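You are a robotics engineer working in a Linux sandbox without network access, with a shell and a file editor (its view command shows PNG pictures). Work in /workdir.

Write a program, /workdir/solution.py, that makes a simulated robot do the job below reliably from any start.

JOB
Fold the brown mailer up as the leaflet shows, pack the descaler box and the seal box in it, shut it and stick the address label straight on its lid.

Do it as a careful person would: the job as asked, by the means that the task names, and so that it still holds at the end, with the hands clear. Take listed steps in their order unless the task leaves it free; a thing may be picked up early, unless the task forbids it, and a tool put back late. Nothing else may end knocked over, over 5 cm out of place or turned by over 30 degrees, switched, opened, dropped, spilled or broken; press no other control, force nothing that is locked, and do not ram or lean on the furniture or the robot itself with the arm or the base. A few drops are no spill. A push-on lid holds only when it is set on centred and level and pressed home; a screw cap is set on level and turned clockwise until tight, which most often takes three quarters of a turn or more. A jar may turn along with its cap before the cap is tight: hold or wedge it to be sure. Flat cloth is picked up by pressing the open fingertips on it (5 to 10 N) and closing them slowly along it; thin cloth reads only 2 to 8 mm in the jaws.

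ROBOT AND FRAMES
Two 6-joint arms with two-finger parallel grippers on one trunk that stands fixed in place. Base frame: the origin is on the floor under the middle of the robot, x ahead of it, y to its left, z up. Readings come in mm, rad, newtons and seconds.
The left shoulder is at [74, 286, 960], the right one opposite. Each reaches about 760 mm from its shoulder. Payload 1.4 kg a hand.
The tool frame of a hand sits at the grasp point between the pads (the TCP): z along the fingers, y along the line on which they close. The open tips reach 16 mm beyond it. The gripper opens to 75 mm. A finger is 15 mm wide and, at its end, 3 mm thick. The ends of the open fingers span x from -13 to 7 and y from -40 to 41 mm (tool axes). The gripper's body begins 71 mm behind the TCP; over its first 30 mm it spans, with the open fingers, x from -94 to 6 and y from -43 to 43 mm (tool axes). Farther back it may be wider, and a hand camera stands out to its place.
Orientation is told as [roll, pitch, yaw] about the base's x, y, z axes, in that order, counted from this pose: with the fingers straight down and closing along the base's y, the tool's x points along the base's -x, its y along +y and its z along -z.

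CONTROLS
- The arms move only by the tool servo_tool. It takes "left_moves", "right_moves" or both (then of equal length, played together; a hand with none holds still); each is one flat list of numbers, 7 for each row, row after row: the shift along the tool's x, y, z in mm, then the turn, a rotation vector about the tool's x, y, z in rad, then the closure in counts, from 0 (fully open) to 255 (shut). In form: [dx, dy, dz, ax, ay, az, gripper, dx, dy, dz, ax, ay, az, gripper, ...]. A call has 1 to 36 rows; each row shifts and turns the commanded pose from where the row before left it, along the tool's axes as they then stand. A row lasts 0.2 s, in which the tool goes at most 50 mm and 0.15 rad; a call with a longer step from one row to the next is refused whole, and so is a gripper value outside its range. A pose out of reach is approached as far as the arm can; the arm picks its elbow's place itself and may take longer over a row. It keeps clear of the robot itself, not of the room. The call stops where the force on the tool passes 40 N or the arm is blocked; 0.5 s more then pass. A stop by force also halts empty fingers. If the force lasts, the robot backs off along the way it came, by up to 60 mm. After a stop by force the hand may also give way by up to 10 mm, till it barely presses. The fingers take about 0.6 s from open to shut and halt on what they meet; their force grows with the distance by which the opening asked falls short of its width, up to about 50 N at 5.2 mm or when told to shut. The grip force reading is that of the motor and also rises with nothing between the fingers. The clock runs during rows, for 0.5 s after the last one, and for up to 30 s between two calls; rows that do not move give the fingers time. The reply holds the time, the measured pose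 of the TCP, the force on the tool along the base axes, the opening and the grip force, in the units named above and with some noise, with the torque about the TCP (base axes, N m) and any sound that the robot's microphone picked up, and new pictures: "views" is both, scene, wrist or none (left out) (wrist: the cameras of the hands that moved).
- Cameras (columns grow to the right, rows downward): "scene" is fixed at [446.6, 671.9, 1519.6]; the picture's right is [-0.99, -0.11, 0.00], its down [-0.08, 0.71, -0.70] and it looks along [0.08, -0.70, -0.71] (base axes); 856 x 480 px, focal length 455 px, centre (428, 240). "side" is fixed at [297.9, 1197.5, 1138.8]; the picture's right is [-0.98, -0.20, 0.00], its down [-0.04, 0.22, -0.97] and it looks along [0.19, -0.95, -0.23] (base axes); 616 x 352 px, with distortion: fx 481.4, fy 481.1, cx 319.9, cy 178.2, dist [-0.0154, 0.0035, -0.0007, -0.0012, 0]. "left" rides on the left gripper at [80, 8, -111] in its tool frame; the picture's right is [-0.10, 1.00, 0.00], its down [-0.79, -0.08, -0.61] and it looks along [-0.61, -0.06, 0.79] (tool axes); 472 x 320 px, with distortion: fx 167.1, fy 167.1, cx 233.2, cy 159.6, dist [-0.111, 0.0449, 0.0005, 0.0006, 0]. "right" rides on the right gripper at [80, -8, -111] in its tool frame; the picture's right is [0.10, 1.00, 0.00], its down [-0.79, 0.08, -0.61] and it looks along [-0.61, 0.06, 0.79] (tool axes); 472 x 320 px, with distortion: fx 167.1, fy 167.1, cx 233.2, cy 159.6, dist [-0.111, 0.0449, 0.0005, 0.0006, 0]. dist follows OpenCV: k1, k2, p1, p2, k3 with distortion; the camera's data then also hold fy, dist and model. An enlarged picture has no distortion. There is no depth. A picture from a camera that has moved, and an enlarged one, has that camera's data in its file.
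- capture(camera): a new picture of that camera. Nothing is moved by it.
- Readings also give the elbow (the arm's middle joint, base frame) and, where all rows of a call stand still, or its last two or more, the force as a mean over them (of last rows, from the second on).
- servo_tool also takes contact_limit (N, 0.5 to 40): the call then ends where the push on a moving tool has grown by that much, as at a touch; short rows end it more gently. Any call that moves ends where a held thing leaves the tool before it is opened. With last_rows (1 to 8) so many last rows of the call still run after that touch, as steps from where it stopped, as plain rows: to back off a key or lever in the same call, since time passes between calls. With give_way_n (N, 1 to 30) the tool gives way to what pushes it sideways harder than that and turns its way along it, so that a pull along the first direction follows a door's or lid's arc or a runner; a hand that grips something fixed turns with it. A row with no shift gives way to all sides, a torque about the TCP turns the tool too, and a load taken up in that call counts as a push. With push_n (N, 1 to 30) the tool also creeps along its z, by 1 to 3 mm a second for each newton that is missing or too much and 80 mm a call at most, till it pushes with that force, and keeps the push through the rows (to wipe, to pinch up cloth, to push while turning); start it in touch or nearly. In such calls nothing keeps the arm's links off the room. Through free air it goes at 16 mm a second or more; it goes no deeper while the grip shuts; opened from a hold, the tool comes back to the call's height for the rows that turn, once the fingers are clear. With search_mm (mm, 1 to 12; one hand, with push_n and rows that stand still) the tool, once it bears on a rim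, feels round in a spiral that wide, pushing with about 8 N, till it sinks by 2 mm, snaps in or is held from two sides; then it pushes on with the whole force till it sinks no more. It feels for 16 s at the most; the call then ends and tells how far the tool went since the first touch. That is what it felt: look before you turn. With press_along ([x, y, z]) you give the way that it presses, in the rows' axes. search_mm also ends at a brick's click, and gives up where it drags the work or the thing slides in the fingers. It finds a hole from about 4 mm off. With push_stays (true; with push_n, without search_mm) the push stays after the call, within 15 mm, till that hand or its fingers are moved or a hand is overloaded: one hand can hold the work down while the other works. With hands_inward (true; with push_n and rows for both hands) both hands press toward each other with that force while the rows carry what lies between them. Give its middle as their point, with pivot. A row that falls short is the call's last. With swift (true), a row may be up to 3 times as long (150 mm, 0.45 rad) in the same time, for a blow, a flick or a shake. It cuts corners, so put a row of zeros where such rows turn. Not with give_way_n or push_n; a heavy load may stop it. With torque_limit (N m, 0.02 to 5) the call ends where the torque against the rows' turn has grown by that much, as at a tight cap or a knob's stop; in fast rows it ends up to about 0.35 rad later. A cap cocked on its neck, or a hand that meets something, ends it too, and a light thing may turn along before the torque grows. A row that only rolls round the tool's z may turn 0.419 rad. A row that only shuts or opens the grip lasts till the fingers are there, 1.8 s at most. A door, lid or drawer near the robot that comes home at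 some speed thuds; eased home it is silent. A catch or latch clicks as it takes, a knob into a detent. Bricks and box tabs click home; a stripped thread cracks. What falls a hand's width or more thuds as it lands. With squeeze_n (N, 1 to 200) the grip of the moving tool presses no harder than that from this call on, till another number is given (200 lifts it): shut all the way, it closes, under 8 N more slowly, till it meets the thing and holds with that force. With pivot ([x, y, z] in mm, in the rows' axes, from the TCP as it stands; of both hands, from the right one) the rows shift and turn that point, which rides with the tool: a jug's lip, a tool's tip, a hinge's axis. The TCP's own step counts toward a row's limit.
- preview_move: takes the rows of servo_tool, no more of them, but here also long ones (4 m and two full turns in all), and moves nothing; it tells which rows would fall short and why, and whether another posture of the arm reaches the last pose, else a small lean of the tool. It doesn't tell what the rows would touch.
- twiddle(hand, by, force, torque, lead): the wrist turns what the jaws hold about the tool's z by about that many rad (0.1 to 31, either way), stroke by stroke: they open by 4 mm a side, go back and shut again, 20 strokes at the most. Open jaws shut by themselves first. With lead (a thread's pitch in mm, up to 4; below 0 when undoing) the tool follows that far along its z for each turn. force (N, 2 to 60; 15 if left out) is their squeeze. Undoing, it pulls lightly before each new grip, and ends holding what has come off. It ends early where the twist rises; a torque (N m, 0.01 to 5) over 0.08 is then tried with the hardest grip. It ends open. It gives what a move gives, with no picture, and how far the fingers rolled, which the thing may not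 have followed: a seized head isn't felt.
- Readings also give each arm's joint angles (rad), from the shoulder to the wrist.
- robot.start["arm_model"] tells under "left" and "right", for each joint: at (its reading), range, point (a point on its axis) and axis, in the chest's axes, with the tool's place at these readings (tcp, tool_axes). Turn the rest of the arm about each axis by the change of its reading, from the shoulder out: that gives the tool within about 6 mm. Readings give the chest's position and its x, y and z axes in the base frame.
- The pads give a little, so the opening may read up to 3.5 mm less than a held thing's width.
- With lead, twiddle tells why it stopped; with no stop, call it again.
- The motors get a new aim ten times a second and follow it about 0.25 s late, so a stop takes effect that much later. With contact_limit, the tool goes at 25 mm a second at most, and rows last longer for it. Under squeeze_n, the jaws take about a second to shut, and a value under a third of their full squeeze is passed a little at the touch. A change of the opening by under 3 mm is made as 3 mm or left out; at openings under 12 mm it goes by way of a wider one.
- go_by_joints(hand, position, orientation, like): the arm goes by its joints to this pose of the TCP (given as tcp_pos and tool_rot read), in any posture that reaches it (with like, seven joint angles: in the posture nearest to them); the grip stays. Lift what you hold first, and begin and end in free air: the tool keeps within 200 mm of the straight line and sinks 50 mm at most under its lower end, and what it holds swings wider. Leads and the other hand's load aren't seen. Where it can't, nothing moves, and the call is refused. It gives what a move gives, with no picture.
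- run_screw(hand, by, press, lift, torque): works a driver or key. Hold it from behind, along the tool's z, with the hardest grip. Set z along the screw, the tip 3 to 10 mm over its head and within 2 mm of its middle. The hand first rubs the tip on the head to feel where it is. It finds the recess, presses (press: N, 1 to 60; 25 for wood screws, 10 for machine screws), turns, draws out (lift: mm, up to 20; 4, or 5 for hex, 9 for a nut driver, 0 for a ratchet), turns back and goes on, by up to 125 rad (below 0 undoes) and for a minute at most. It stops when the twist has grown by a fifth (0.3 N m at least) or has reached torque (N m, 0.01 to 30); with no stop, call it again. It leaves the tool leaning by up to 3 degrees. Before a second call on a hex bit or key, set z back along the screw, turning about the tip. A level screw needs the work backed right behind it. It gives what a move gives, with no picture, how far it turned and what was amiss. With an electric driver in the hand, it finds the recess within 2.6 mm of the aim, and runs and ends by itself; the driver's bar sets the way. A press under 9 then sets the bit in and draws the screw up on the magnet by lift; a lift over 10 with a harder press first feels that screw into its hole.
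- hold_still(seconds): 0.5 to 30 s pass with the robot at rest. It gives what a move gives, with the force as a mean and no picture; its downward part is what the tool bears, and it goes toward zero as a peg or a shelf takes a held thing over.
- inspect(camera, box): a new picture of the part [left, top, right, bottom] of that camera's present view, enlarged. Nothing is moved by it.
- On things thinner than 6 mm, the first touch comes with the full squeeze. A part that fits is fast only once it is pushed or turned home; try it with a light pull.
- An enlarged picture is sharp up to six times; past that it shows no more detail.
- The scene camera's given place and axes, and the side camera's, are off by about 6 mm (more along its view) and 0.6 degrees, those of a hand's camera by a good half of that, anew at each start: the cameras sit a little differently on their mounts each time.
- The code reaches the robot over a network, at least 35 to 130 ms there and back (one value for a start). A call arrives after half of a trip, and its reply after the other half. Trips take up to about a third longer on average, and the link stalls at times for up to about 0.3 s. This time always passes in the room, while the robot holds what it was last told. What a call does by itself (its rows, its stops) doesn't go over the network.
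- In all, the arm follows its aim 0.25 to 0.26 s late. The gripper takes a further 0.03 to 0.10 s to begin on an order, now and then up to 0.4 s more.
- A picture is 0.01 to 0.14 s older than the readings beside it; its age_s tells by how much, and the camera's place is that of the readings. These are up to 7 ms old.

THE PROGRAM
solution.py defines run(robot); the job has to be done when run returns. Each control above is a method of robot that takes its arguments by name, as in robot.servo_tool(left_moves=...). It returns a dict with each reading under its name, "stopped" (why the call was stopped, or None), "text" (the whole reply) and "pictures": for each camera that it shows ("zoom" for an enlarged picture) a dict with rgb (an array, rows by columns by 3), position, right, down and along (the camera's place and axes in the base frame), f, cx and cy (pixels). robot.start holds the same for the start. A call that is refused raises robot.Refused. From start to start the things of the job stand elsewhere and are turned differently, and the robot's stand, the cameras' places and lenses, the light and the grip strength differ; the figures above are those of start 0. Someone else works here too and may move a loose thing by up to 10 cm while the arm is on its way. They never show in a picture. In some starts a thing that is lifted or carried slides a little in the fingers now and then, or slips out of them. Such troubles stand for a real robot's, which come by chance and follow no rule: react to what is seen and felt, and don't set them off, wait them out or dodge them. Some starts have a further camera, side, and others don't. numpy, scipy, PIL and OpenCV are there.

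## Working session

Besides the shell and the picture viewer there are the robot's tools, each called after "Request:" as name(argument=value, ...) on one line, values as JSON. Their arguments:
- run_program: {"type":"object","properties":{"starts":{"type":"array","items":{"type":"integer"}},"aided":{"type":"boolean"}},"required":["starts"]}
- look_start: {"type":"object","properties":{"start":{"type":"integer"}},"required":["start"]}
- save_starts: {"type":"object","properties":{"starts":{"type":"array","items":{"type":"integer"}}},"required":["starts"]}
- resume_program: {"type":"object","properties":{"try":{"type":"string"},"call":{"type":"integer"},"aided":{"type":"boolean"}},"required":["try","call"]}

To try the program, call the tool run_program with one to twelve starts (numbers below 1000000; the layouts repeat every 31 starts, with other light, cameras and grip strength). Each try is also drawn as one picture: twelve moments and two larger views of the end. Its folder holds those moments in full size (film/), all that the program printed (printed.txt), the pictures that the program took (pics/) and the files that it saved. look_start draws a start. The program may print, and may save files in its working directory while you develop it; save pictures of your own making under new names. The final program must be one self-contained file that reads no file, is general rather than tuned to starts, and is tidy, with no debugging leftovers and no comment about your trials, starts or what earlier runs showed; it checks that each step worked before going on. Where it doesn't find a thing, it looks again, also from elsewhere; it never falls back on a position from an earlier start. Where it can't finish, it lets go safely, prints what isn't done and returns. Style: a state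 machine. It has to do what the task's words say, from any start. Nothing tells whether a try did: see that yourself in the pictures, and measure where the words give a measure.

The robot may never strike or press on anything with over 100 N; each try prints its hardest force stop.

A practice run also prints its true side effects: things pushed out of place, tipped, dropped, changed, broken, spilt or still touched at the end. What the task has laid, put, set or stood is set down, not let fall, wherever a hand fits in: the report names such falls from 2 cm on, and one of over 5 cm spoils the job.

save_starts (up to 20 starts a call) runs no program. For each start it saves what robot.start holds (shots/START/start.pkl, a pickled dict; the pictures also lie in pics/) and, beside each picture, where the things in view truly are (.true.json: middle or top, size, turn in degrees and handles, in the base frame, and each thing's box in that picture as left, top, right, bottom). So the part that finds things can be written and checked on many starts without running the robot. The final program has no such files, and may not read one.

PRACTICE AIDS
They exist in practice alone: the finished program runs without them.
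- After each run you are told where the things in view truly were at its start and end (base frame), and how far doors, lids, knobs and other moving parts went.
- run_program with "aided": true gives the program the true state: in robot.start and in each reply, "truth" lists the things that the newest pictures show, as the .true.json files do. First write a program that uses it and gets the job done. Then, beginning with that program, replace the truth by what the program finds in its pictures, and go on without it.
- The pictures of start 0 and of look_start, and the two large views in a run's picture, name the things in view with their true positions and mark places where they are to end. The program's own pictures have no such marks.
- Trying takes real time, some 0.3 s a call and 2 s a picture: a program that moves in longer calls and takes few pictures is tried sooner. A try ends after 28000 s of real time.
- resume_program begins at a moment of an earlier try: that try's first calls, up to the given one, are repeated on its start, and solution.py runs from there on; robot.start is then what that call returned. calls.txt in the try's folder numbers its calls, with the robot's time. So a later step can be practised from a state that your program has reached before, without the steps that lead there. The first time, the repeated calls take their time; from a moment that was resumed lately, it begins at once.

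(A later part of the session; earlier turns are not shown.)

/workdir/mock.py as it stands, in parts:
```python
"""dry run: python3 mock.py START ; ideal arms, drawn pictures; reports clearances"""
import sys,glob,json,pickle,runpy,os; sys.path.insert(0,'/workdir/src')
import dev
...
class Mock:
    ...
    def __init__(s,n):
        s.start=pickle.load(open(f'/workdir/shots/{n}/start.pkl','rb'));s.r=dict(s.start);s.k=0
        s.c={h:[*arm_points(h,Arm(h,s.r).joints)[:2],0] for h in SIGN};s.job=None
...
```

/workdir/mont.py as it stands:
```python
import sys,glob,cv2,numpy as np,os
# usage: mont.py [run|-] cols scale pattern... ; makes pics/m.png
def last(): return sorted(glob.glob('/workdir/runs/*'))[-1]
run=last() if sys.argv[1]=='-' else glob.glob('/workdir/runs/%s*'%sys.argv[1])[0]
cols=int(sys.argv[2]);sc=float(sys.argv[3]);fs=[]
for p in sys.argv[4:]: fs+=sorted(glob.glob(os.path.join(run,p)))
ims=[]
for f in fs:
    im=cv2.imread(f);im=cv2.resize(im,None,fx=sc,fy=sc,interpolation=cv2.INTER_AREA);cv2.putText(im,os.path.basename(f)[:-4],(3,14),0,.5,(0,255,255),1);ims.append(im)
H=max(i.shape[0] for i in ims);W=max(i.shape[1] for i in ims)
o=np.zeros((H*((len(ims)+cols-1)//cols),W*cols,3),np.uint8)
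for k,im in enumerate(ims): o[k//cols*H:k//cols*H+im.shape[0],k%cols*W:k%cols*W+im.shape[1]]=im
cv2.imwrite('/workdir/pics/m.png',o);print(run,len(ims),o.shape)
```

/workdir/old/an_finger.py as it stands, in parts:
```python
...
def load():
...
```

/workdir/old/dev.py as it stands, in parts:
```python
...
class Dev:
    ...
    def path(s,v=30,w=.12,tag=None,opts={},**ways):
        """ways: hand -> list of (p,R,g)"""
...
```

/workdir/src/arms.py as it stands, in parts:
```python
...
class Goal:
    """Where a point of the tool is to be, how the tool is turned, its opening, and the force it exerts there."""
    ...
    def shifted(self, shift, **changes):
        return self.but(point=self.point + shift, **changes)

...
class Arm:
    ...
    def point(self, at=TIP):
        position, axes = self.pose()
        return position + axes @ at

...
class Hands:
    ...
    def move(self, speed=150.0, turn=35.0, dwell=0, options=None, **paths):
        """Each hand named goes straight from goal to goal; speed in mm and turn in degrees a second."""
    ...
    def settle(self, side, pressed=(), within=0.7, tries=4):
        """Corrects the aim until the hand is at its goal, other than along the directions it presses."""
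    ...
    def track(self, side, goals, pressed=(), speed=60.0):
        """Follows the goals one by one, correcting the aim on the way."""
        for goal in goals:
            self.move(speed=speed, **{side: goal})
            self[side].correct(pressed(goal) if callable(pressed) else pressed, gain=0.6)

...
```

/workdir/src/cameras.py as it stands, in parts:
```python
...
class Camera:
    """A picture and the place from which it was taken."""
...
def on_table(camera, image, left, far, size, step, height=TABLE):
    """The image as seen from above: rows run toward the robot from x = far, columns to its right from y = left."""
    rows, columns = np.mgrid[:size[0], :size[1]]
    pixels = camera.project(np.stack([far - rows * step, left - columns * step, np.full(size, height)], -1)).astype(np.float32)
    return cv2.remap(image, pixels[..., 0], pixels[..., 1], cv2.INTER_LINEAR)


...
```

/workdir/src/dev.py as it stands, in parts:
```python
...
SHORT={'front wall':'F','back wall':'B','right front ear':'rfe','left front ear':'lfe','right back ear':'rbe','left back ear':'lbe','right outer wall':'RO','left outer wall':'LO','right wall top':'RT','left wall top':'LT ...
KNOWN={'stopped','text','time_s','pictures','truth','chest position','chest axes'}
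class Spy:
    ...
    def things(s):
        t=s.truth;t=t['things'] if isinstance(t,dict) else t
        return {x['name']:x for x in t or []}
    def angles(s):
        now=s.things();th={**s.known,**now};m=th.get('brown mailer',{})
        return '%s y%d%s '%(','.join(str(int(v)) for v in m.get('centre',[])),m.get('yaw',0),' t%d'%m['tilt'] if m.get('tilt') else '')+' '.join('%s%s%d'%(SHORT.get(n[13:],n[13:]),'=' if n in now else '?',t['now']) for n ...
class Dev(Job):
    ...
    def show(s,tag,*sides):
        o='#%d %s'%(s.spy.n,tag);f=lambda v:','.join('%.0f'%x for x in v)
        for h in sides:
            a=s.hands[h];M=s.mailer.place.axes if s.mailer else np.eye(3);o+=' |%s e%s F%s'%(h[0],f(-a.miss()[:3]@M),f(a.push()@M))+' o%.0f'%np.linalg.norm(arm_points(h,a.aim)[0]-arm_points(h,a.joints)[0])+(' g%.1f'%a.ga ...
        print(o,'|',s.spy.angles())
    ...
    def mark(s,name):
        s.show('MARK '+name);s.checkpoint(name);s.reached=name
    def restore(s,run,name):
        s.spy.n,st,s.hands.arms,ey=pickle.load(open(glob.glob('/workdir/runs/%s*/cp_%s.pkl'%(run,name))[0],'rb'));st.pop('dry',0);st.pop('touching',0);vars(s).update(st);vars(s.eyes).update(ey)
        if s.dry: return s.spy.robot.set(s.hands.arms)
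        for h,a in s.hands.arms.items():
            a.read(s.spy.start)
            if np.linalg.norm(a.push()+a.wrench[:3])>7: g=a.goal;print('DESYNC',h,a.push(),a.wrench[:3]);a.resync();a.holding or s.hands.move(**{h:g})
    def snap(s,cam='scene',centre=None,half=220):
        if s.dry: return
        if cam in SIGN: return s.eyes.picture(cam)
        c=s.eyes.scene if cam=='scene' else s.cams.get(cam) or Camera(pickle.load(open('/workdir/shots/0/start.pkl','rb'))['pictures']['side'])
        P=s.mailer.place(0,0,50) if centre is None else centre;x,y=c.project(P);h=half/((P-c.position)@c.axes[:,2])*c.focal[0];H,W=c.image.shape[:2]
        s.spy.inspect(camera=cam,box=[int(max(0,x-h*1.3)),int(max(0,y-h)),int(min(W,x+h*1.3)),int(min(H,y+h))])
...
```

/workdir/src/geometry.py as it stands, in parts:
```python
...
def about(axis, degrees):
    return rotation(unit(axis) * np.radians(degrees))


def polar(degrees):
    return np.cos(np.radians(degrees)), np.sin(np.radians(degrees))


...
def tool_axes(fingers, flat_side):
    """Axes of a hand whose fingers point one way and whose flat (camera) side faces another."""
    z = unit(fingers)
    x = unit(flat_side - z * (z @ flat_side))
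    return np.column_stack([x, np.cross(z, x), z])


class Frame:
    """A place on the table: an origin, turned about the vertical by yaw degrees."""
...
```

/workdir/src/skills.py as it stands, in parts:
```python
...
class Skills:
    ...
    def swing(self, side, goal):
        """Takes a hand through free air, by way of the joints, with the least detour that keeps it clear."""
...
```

View /workdir/runs/081_start0/pics/723_zoom.png

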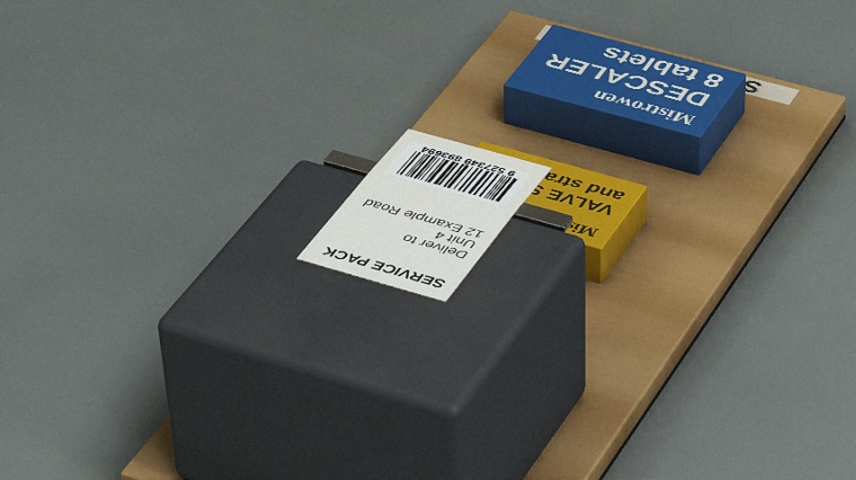

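```bash
cd /workdir && ls runs/004_start17/pics | grep png | tr '\n' ' '; ls runs/003_start0/pics | grep png | tr '\n' ' '; python3 mont.py 004 4 0.45 'pics/*zoom.png'
```

```text
000_left.png 000_right.png 000_scene.png 000_side.png 001_zoom.png 002_zoom.png 003_zoom.png 004_zoom.png 005_zoom.png 000_left.png 000_right.png 000_scene.png 000_side.png 001_zoom.png 002_zoom.png 003_zoom.png 004_zoom.png 005_zoom.png 006_zoom.png 007_zoom.png 008_zoom.png 009_zoom.png 010_zoom.png /workdir/runs/004_start17 5 (432, 1540, 3)
```

View /workdir/pics/m.png

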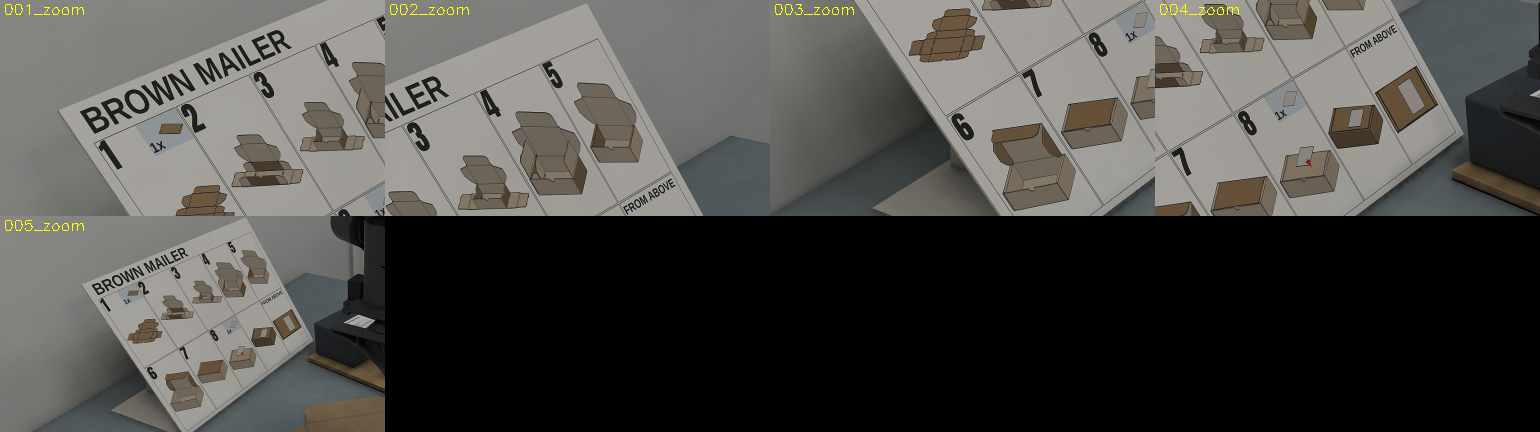

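```bash
cd /workdir && python3 - <<'E'
import json,numpy as np
L=json.load(open('layouts.json'))
rows=[]
for k,v in L.items():
    if int(k)>30: continue
    x,y,a=v['label'];a=np.degrees(a)+90
    e=np.array([x,y])-34*np.array([np.cos(np.radians(a)),np.sin(np.radians(a))])
    r=e-[60,-300];h=np.degrees(np.arctan2(r[1],r[0]));l=e-[60,300];hl=np.degrees(np.arctan2(l[1],l[0]))
    rows.append(((a-h+180)%360-180,k,e.round(),round(np.linalg.norm(r)),round((a+180)%360-180),round(np.linalg.norm(l)),round((a-hl+180)%360-180)))
print('axis-radial, layout, grip point, dist right, axis heading, dist left, axis-radial left')
for r in sorted(rows,key=lambda r:r[0]): print('%.0f'%r[0],*r[1:])
E
```

```text
axis-radial, layout, grip point, dist right, axis heading, dist left, axis-radial left
-179 3 [ 509. -177.] 465 -164 655 -117
-159 16 [ 360. -328.] 301 -164 696 -100
-148 7 [ 498. -312.] 439 -150 753 -96
-118 8 [ 593. -198.] 543 -107 730 -64
-110 28 [ 564. -201.] 514 -99 711 -54
-102 22 [ 543. -236.] 488 -94 722 -46
-93 15 [ 322. -372.] 271 -108 721 -39
-67 6 [ 489. -376.] 436 -77 801 -19
-58 1 [ 521. -227.] 466 -49 700 0
-43 9 [ 618. -155.] 577 -28 720 11
-25 17 [ 526. -174.] 482 -10 664 36
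-15 10 [607. -82.] 589 7 667 42
-12 4 [ 527. -153.] 490 6 650 50
-11 27 [ 379. -140.] 357 16 544 70
13 12 [ 678. -134.] 640 28 755 63
19 11 [ 471. -211.] 420 31 655 82
28 2 [ 477. -119.] 454 51 591 96
32 14 [ 599. -246.] 542 38 767 83
33 20 [ 494. -130.] 466 54 611 99
33 30 [ 476. -129.] 450 55 598 101
41 26 [ 363. -129.] 348 70 525 125
70 0 [ 606. -274.] 547 73 792 119
70 23 [ 617. -283.] 558 72 807 118
76 13 [ 394. -266.] 336 82 657 141
95 21 [ 593. -120.] 562 114 678 152
127 19 [ 495. -142.] 463 147 619 -168
144 29 [ 442. -146.] 412 166 587 -145
147 25 [ 393. -158.] 362 170 566 -136
148 18 [ 439. -242.] 384 157 662 -148
160 24 [ 359. -245.] 305 170 622 -129
178 5 [ 532. -134.] 500 -163 641 -120
```

```bash
cd /workdir && cat > /tmp/s/col.py <<'E'
import sys,json,pickle; sys.path.insert(0,'/workdir/src')
from dev import *
tiles=[]
for n in range(40):
    S=pickle.load(open(f'/workdir/shots/{n}/start.pkl','rb'));c=Camera(S['pictures']['scene'])
    im=on_table(c,c.image,100,800,(130,130),5.0,760)
    t=np.uint8(im[...,::-1]).copy();t=cv2.resize(t,None,fx=1.45,fy=1.45);cv2.putText(t,str(n),(2,12),0,.45,(0,255,255),1);tiles.append(t)
cv2.imwrite('/workdir/pics/m.png',np.vstack([np.hstack(tiles[i:i+8]) for i in range(0,40,8)]))
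E
python3 /tmp/s/col.py
```

```text
(no output)
```

View /workdir/pics/m.png

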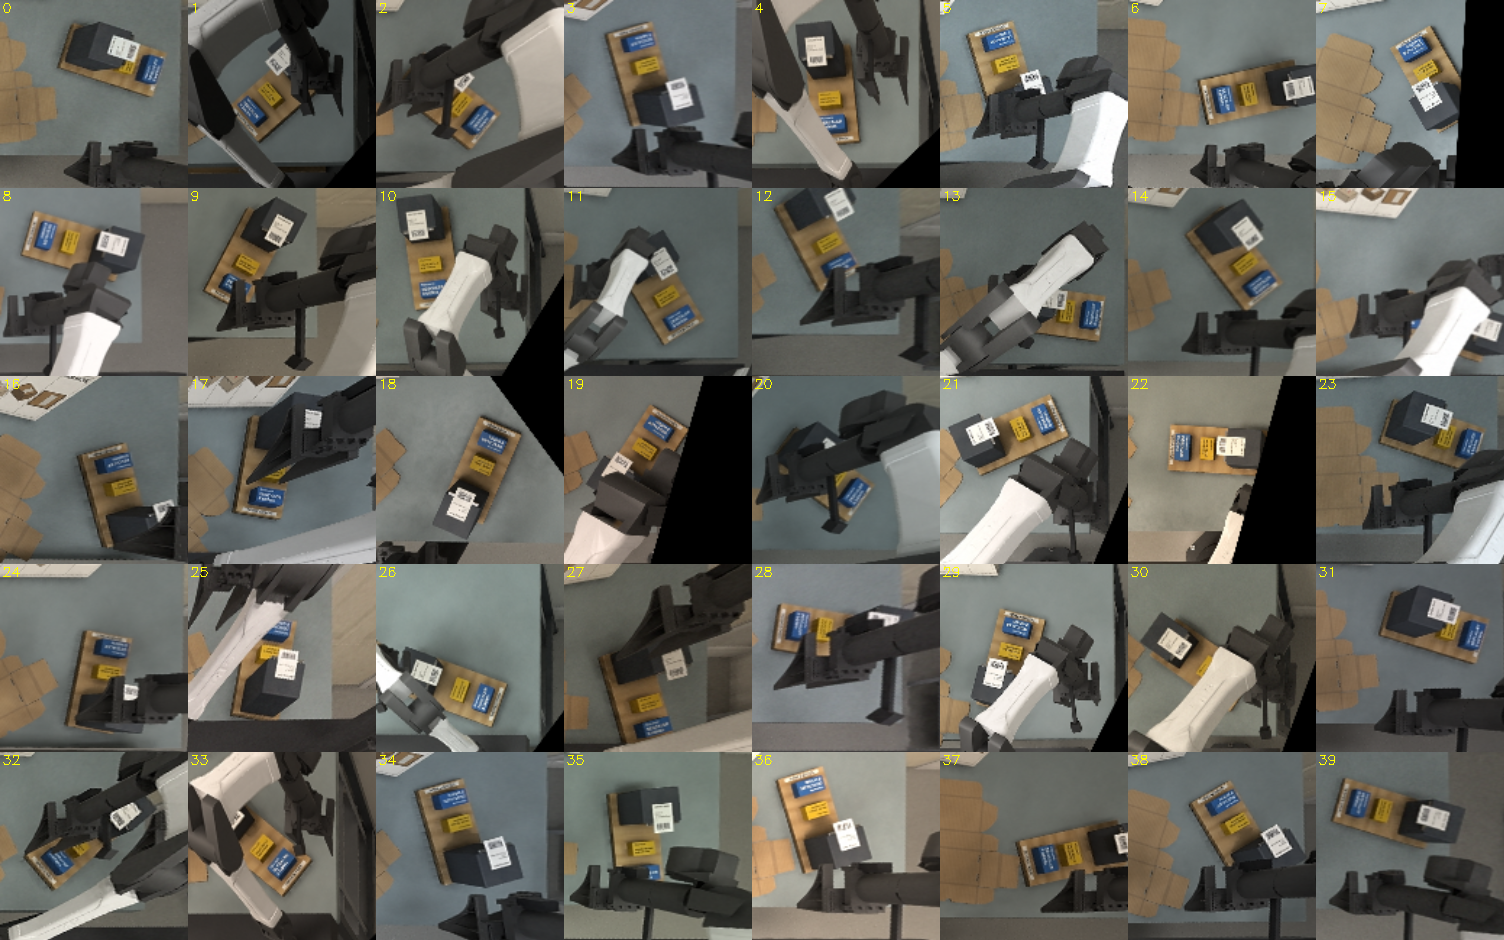

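```bash
cd /workdir && cat > solution.py <<'E'
import sys; sys.path.insert(0,'/workdir/src')
from dev import *
@quietly
def run(d):
    d.restore('080_start0','L2');H=d.hands;d.mind_board=False
    L=Frame(616,-243,-17,827)
    def hold(F,beta,psi,gap=0,s=-28):
        T=F.axes@about(X,-beta);c,n=polar(psi)
        return Goal(F(0,s,0),T@tool_axes(vec(n,c,0),vec(-c,n,0)),gap,vec(7,0,16))
    def rec(tag,half=70,at=None):
        t=d.spy.things().get('address label',{});d.show(tag+' '+str([t.get(k) for k in('centre','yaw','tilt','foot_top_z')])+' w'+str(H['right'].wrench[:3]),'right')
        p=H['right'].point() if at is None else at;d.snap(centre=p,half=half);d.snap('side',centre=p,half=half)
    g=hold(L,30,55,36)
    d.swing('right',g.shifted(L.axes@vec(-25,-45,30)));H.move(right=g.shifted(L.axes@vec(0,-30,0)));H.settle('right',within=1.5)
    H.move(speed=50,right=g);H.settle('right',within=1.5);rec('around')
    H.move(dwell=5,options={'squeeze_n':30},right=g.but(gap=0));H['right'].holding=True;rec('closed');d.mark('K')
    for dy,dz in((2,12),(8,28),(20,50),(30,80),(30,110)):
        H.move(speed=40,dwell=1,right=g.shifted(L.axes@vec(0,dy,dz),gap=0));rec('lift %d'%dz,80)
    d.mark('K2')
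E
ALL=1 python3 mock.py 0
```

```text
mock done []
```

Request:
resume_program(try="080_start0", call=646, aided=true)

```text
start 0: the program ran to its end; ended at 982 s after 25 calls; force stops 0; side effects: sp label is still touched; picture: runs/082_start0/film.png
truly, at the start (base frame, mm): brown mailer middle [424.0, 115.0, 741.0], turned -84.0 degrees; descaler box middle [561.0, -416.0, 762.0], turned -17.0 degrees; brown mailer inside top [428.0, 115.0, 743.0], turned -84.0 degrees; seal box middle [586.0, -335.0, 761.0], turned -17.0 degrees; address label middle [616.0, -241.0, 827.0], turned -17.0 degrees; brown mailer right front ear middle [345.0, -16.0, 741.0], turned to -0.0 degrees (shut 90.0, open 0.0); brown mailer front wall middle [332.0, 106.0, 741.0], turned to 0.0 degrees (shut 90.0, open 0.0); brown mailer right outer wall middle [437.0, -15.0, 741.0], turned to 0.0 degrees (shut 90.0, open 0.0); brown mailer right wall top middle [440.0, -49.0, 741.0], turned to 0.0 degrees (shut 90.0, open 0.0); brown mailer left front ear middle [321.0, 228.0, 741.0], turned to -0.0 degrees (shut 90.0, open 0.0); brown mailer right inner wall middle [443.0, -84.0, 741.0], turned to 0.0 degrees (shut 90.0, open 0.0); brown mailer left outer wall middle [412.0, 244.0, 741.0], turned to 0.0 degrees (shut 90.0, open 0.0); brown mailer right back ear middle [527.0, 2.0, 741.0], turned to 0.0 degrees (shut 90.0, open 0.0); brown mailer back wall middle [517.0, 124.0, 741.0], turned to -0.0 degrees (shut 90.0, open 0.0); brown mailer left wall top middle [408.0, 279.0, 741.0], turned to 0.0 degrees (shut 90.0, open 0.0); brown mailer left inner wall middle [405.0, 313.0, 741.0], turned to 0.0 degrees (shut 90.0, open 0.0)
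truly, at the end (base frame, mm): descaler box middle [561.0, -416.0, 762.0], turned -17.0 degrees; seal box middle [586.0, -335.0, 761.0], turned -17.0 degrees; address label middle [621.0, -216.0, 918.0], turned -17.0 degrees; label feeder middle [627.0, -205.0, 789.0], turned -17.0 degrees; service pack board middle [595.0, -306.0, 746.0], turned -17.0 degrees; brown mailer left wall top middle [356.0, 254.0, 805.0], turned to 80.8 degrees (shut 90.0, open 0.0); brown mailer right wall top middle [352.0, 64.0, 805.0], turned to 79.7 degrees (shut 90.0, open 0.0); brown mailer left outer wall middle [356.0, 258.0, 773.0], turned to 89.6 degrees (shut 90.0, open 0.0); brown mailer right inner wall middle [352.0, 68.0, 775.0], turned to 99.5 degrees (shut 90.0, open 0.0); brown mailer left lid wing middle [356.0, 245.0, 779.0], turned to 91.8 degrees (shut 90.0, open 0.0)
truly, parts that move: brown mailer right front ear turns from 90 (shut) to 0 (open) degrees: -0 at the start, -0 to 89.6 on the way, 89.6 at the end; brown mailer front wall turns from 90 (shut) to 0 (open) degrees: 0 at the start, 0 to 0 on the way, 0 at the end; brown mailer right outer wall turns from 90 (shut) to 0 (open) degrees: 0 at the start, 0 to 89.7 on the way, 89.7 at the end; brown mailer right wall top turns from 90 (shut) to 0 (open) degrees: 0 at the start, 0 to 79.7 on the way, 79.7 at the end; brown mailer left front ear turns from 90 (shut) to 0 (open) degrees: -0 at the start, -0 to -0 on the way, -0 at the end; brown mailer right inner wall turns from 90 (shut) to 0 (open) degrees: 0 at the start, 0 to 99.5 on the way, 99.5 at the end; brown mailer left outer wall turns from 90 (shut) to 0 (open) degrees: 0 at the start, 0 to 89.6 on the way, 89.6 at the end; brown mailer right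 back ear turns from 90 (shut) to 0 (open) degrees: 0 at the start, 0 to 0 on the way, 0 at the end
reached K2
```

```bash
cd /workdir && cut -d'|' -f1,2 runs/082_start0/log.txt; python3 mont.py 082 5 0.36 'pics/*zoom.png'
```

```text
#651 around [[616.0, -241.0, 827.0], -17.0, 0, [826.0, 828.0]] w[ 0.1  0.5 -0.2] |r e0,-0,1 F-0,0,0 o5 
#654 closed [[616.0, -239.0, 835.0], -17.0, 1, [827.0, 843.0]] w[-0.8  0.2 -0.1] |r e-2,1,3 F0,-1,-0 o4 
#656 MARK K |  y0 LI?98 lw=91 LO=89 LT=80 rfe?89 RI=99 rw?91 RO?89 RT=79
checkpoint K call 656
#657 lift 12 [[617.0, -239.0, 838.0], -17.0, 14, [827.0, 849.0]] w[-0.3  0.3  0. ] |r e-1,1,-2 F1,-1,-0 o7 
#660 lift 28 [[617.0, -234.0, 845.0], -17.0, 23, [827.0, 863.0]] w[ 0.8 -0.4 -0.2] |r e-2,0,-4 F1,-3,1 o10 
#663 lift 50 [[617.0, -227.0, 857.0], -17.0, 36, [831.0, 883.0]] w[-0.6 -0.1  0.4] |r e-1,-2,-6 F1,-1,0 o12 
#666 lift 80 [[620.0, -217.0, 887.0], -17.0, 36, [861.0, 913.0]] w[ 0.3 -0.2  0.8] |r e-1,-1,-6 F1,-2,0 o12 
#669 lift 110 [[621.0, -216.0, 918.0], -17.0, 36, [892.0, 943.0]] w[ 0.6 -0.2 -1. ] |r e-2,-1,-5 F1,-3,1 o11 
#671 MARK K2 |  y0 LI?98 lw=91 LO=89 LT=80 rfe?89 RI=99 rw?91 RO?89 RT=79
checkpoint K2 call 671
/workdir/runs/082_start0 15 (519, 1540, 3)
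```

View /workdir/pics/m.png

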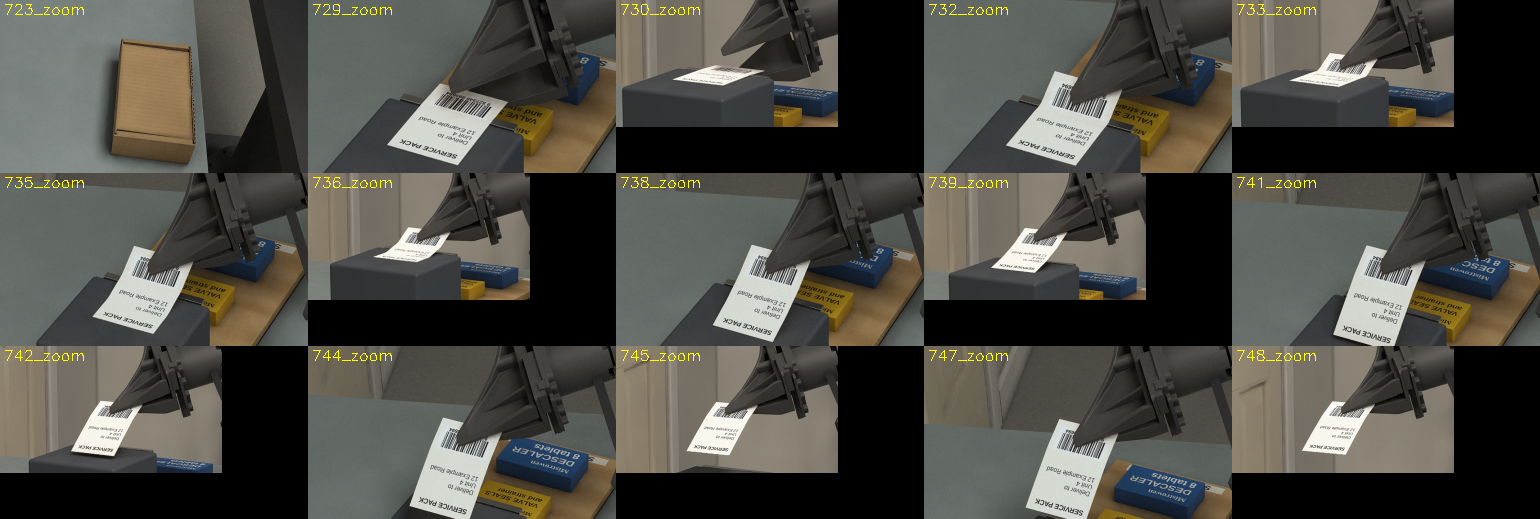

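```bash
cd /workdir
cat > solution.py <<'E'
import sys; sys.path.insert(0,'/workdir/src')
from dev import *
@quietly
def run(d):
    d.restore('082_start0','K2');H=d.hands;d.mind_board=False;d.mailer.angles['lid']=90
    c=d.mailer.point('lid',20,184.5,0);L=Frame(c[0],c[1],d.mailer.place.yaw+180,c[2]);print(c)
    def hold(F,beta,psi,gap=0,s=-28,h=0):
        T=F.axes@about(X,-beta);c,n=polar(psi)
        return Goal(F(0,s,h),T@tool_axes(vec(n,c,0),vec(-c,n,0)),gap,vec(7,0,16))
    def rec(tag,half=80):
        t=d.spy.things().get('address label',{});d.show(tag+' '+str([t.get(k) for k in('centre','yaw','tilt','foot_top_z')])+' w'+str(H['right'].wrench[:3]),'right')
        d.snap(centre=L(0,0,15),half=half);d.snap('side',centre=L(0,0,15),half=half)
    d.swing('right',hold(L,30,55,0,-14,90));H.move(speed=60,right=hold(L,30,55,0,-14,52));H.settle('right');rec('over');d.mark('K3')
    for s,h in((-14,40),(-22,25),(-25.5,12)):
        H.track('right',[hold(L,30,55,0,s,h)],speed=30);rec('lay %d'%h)
    d.mark('K4')
    H['right'].holding=False
    H.move(dwell=3,right=hold(L,30,55,12,-25.5,17));rec('opened')
    for s in (-35,-50,-75):
        H.move(speed=30,dwell=1,right=hold(L,30,55,12,s,17));rec('out %d'%s)
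    d.mark('K5')
E
ALL=1 python3 mock.py 0
```

```text
MOCK run 20 {'right reach': (np.float64(0.05), '[ 34.  80.  31.  51. 164.  -8.]')}
MOCK run 20 {'right reach': (np.float64(0.05), '[ 33.  80.  31.  54. 165. -11.]')}
mock done []
```

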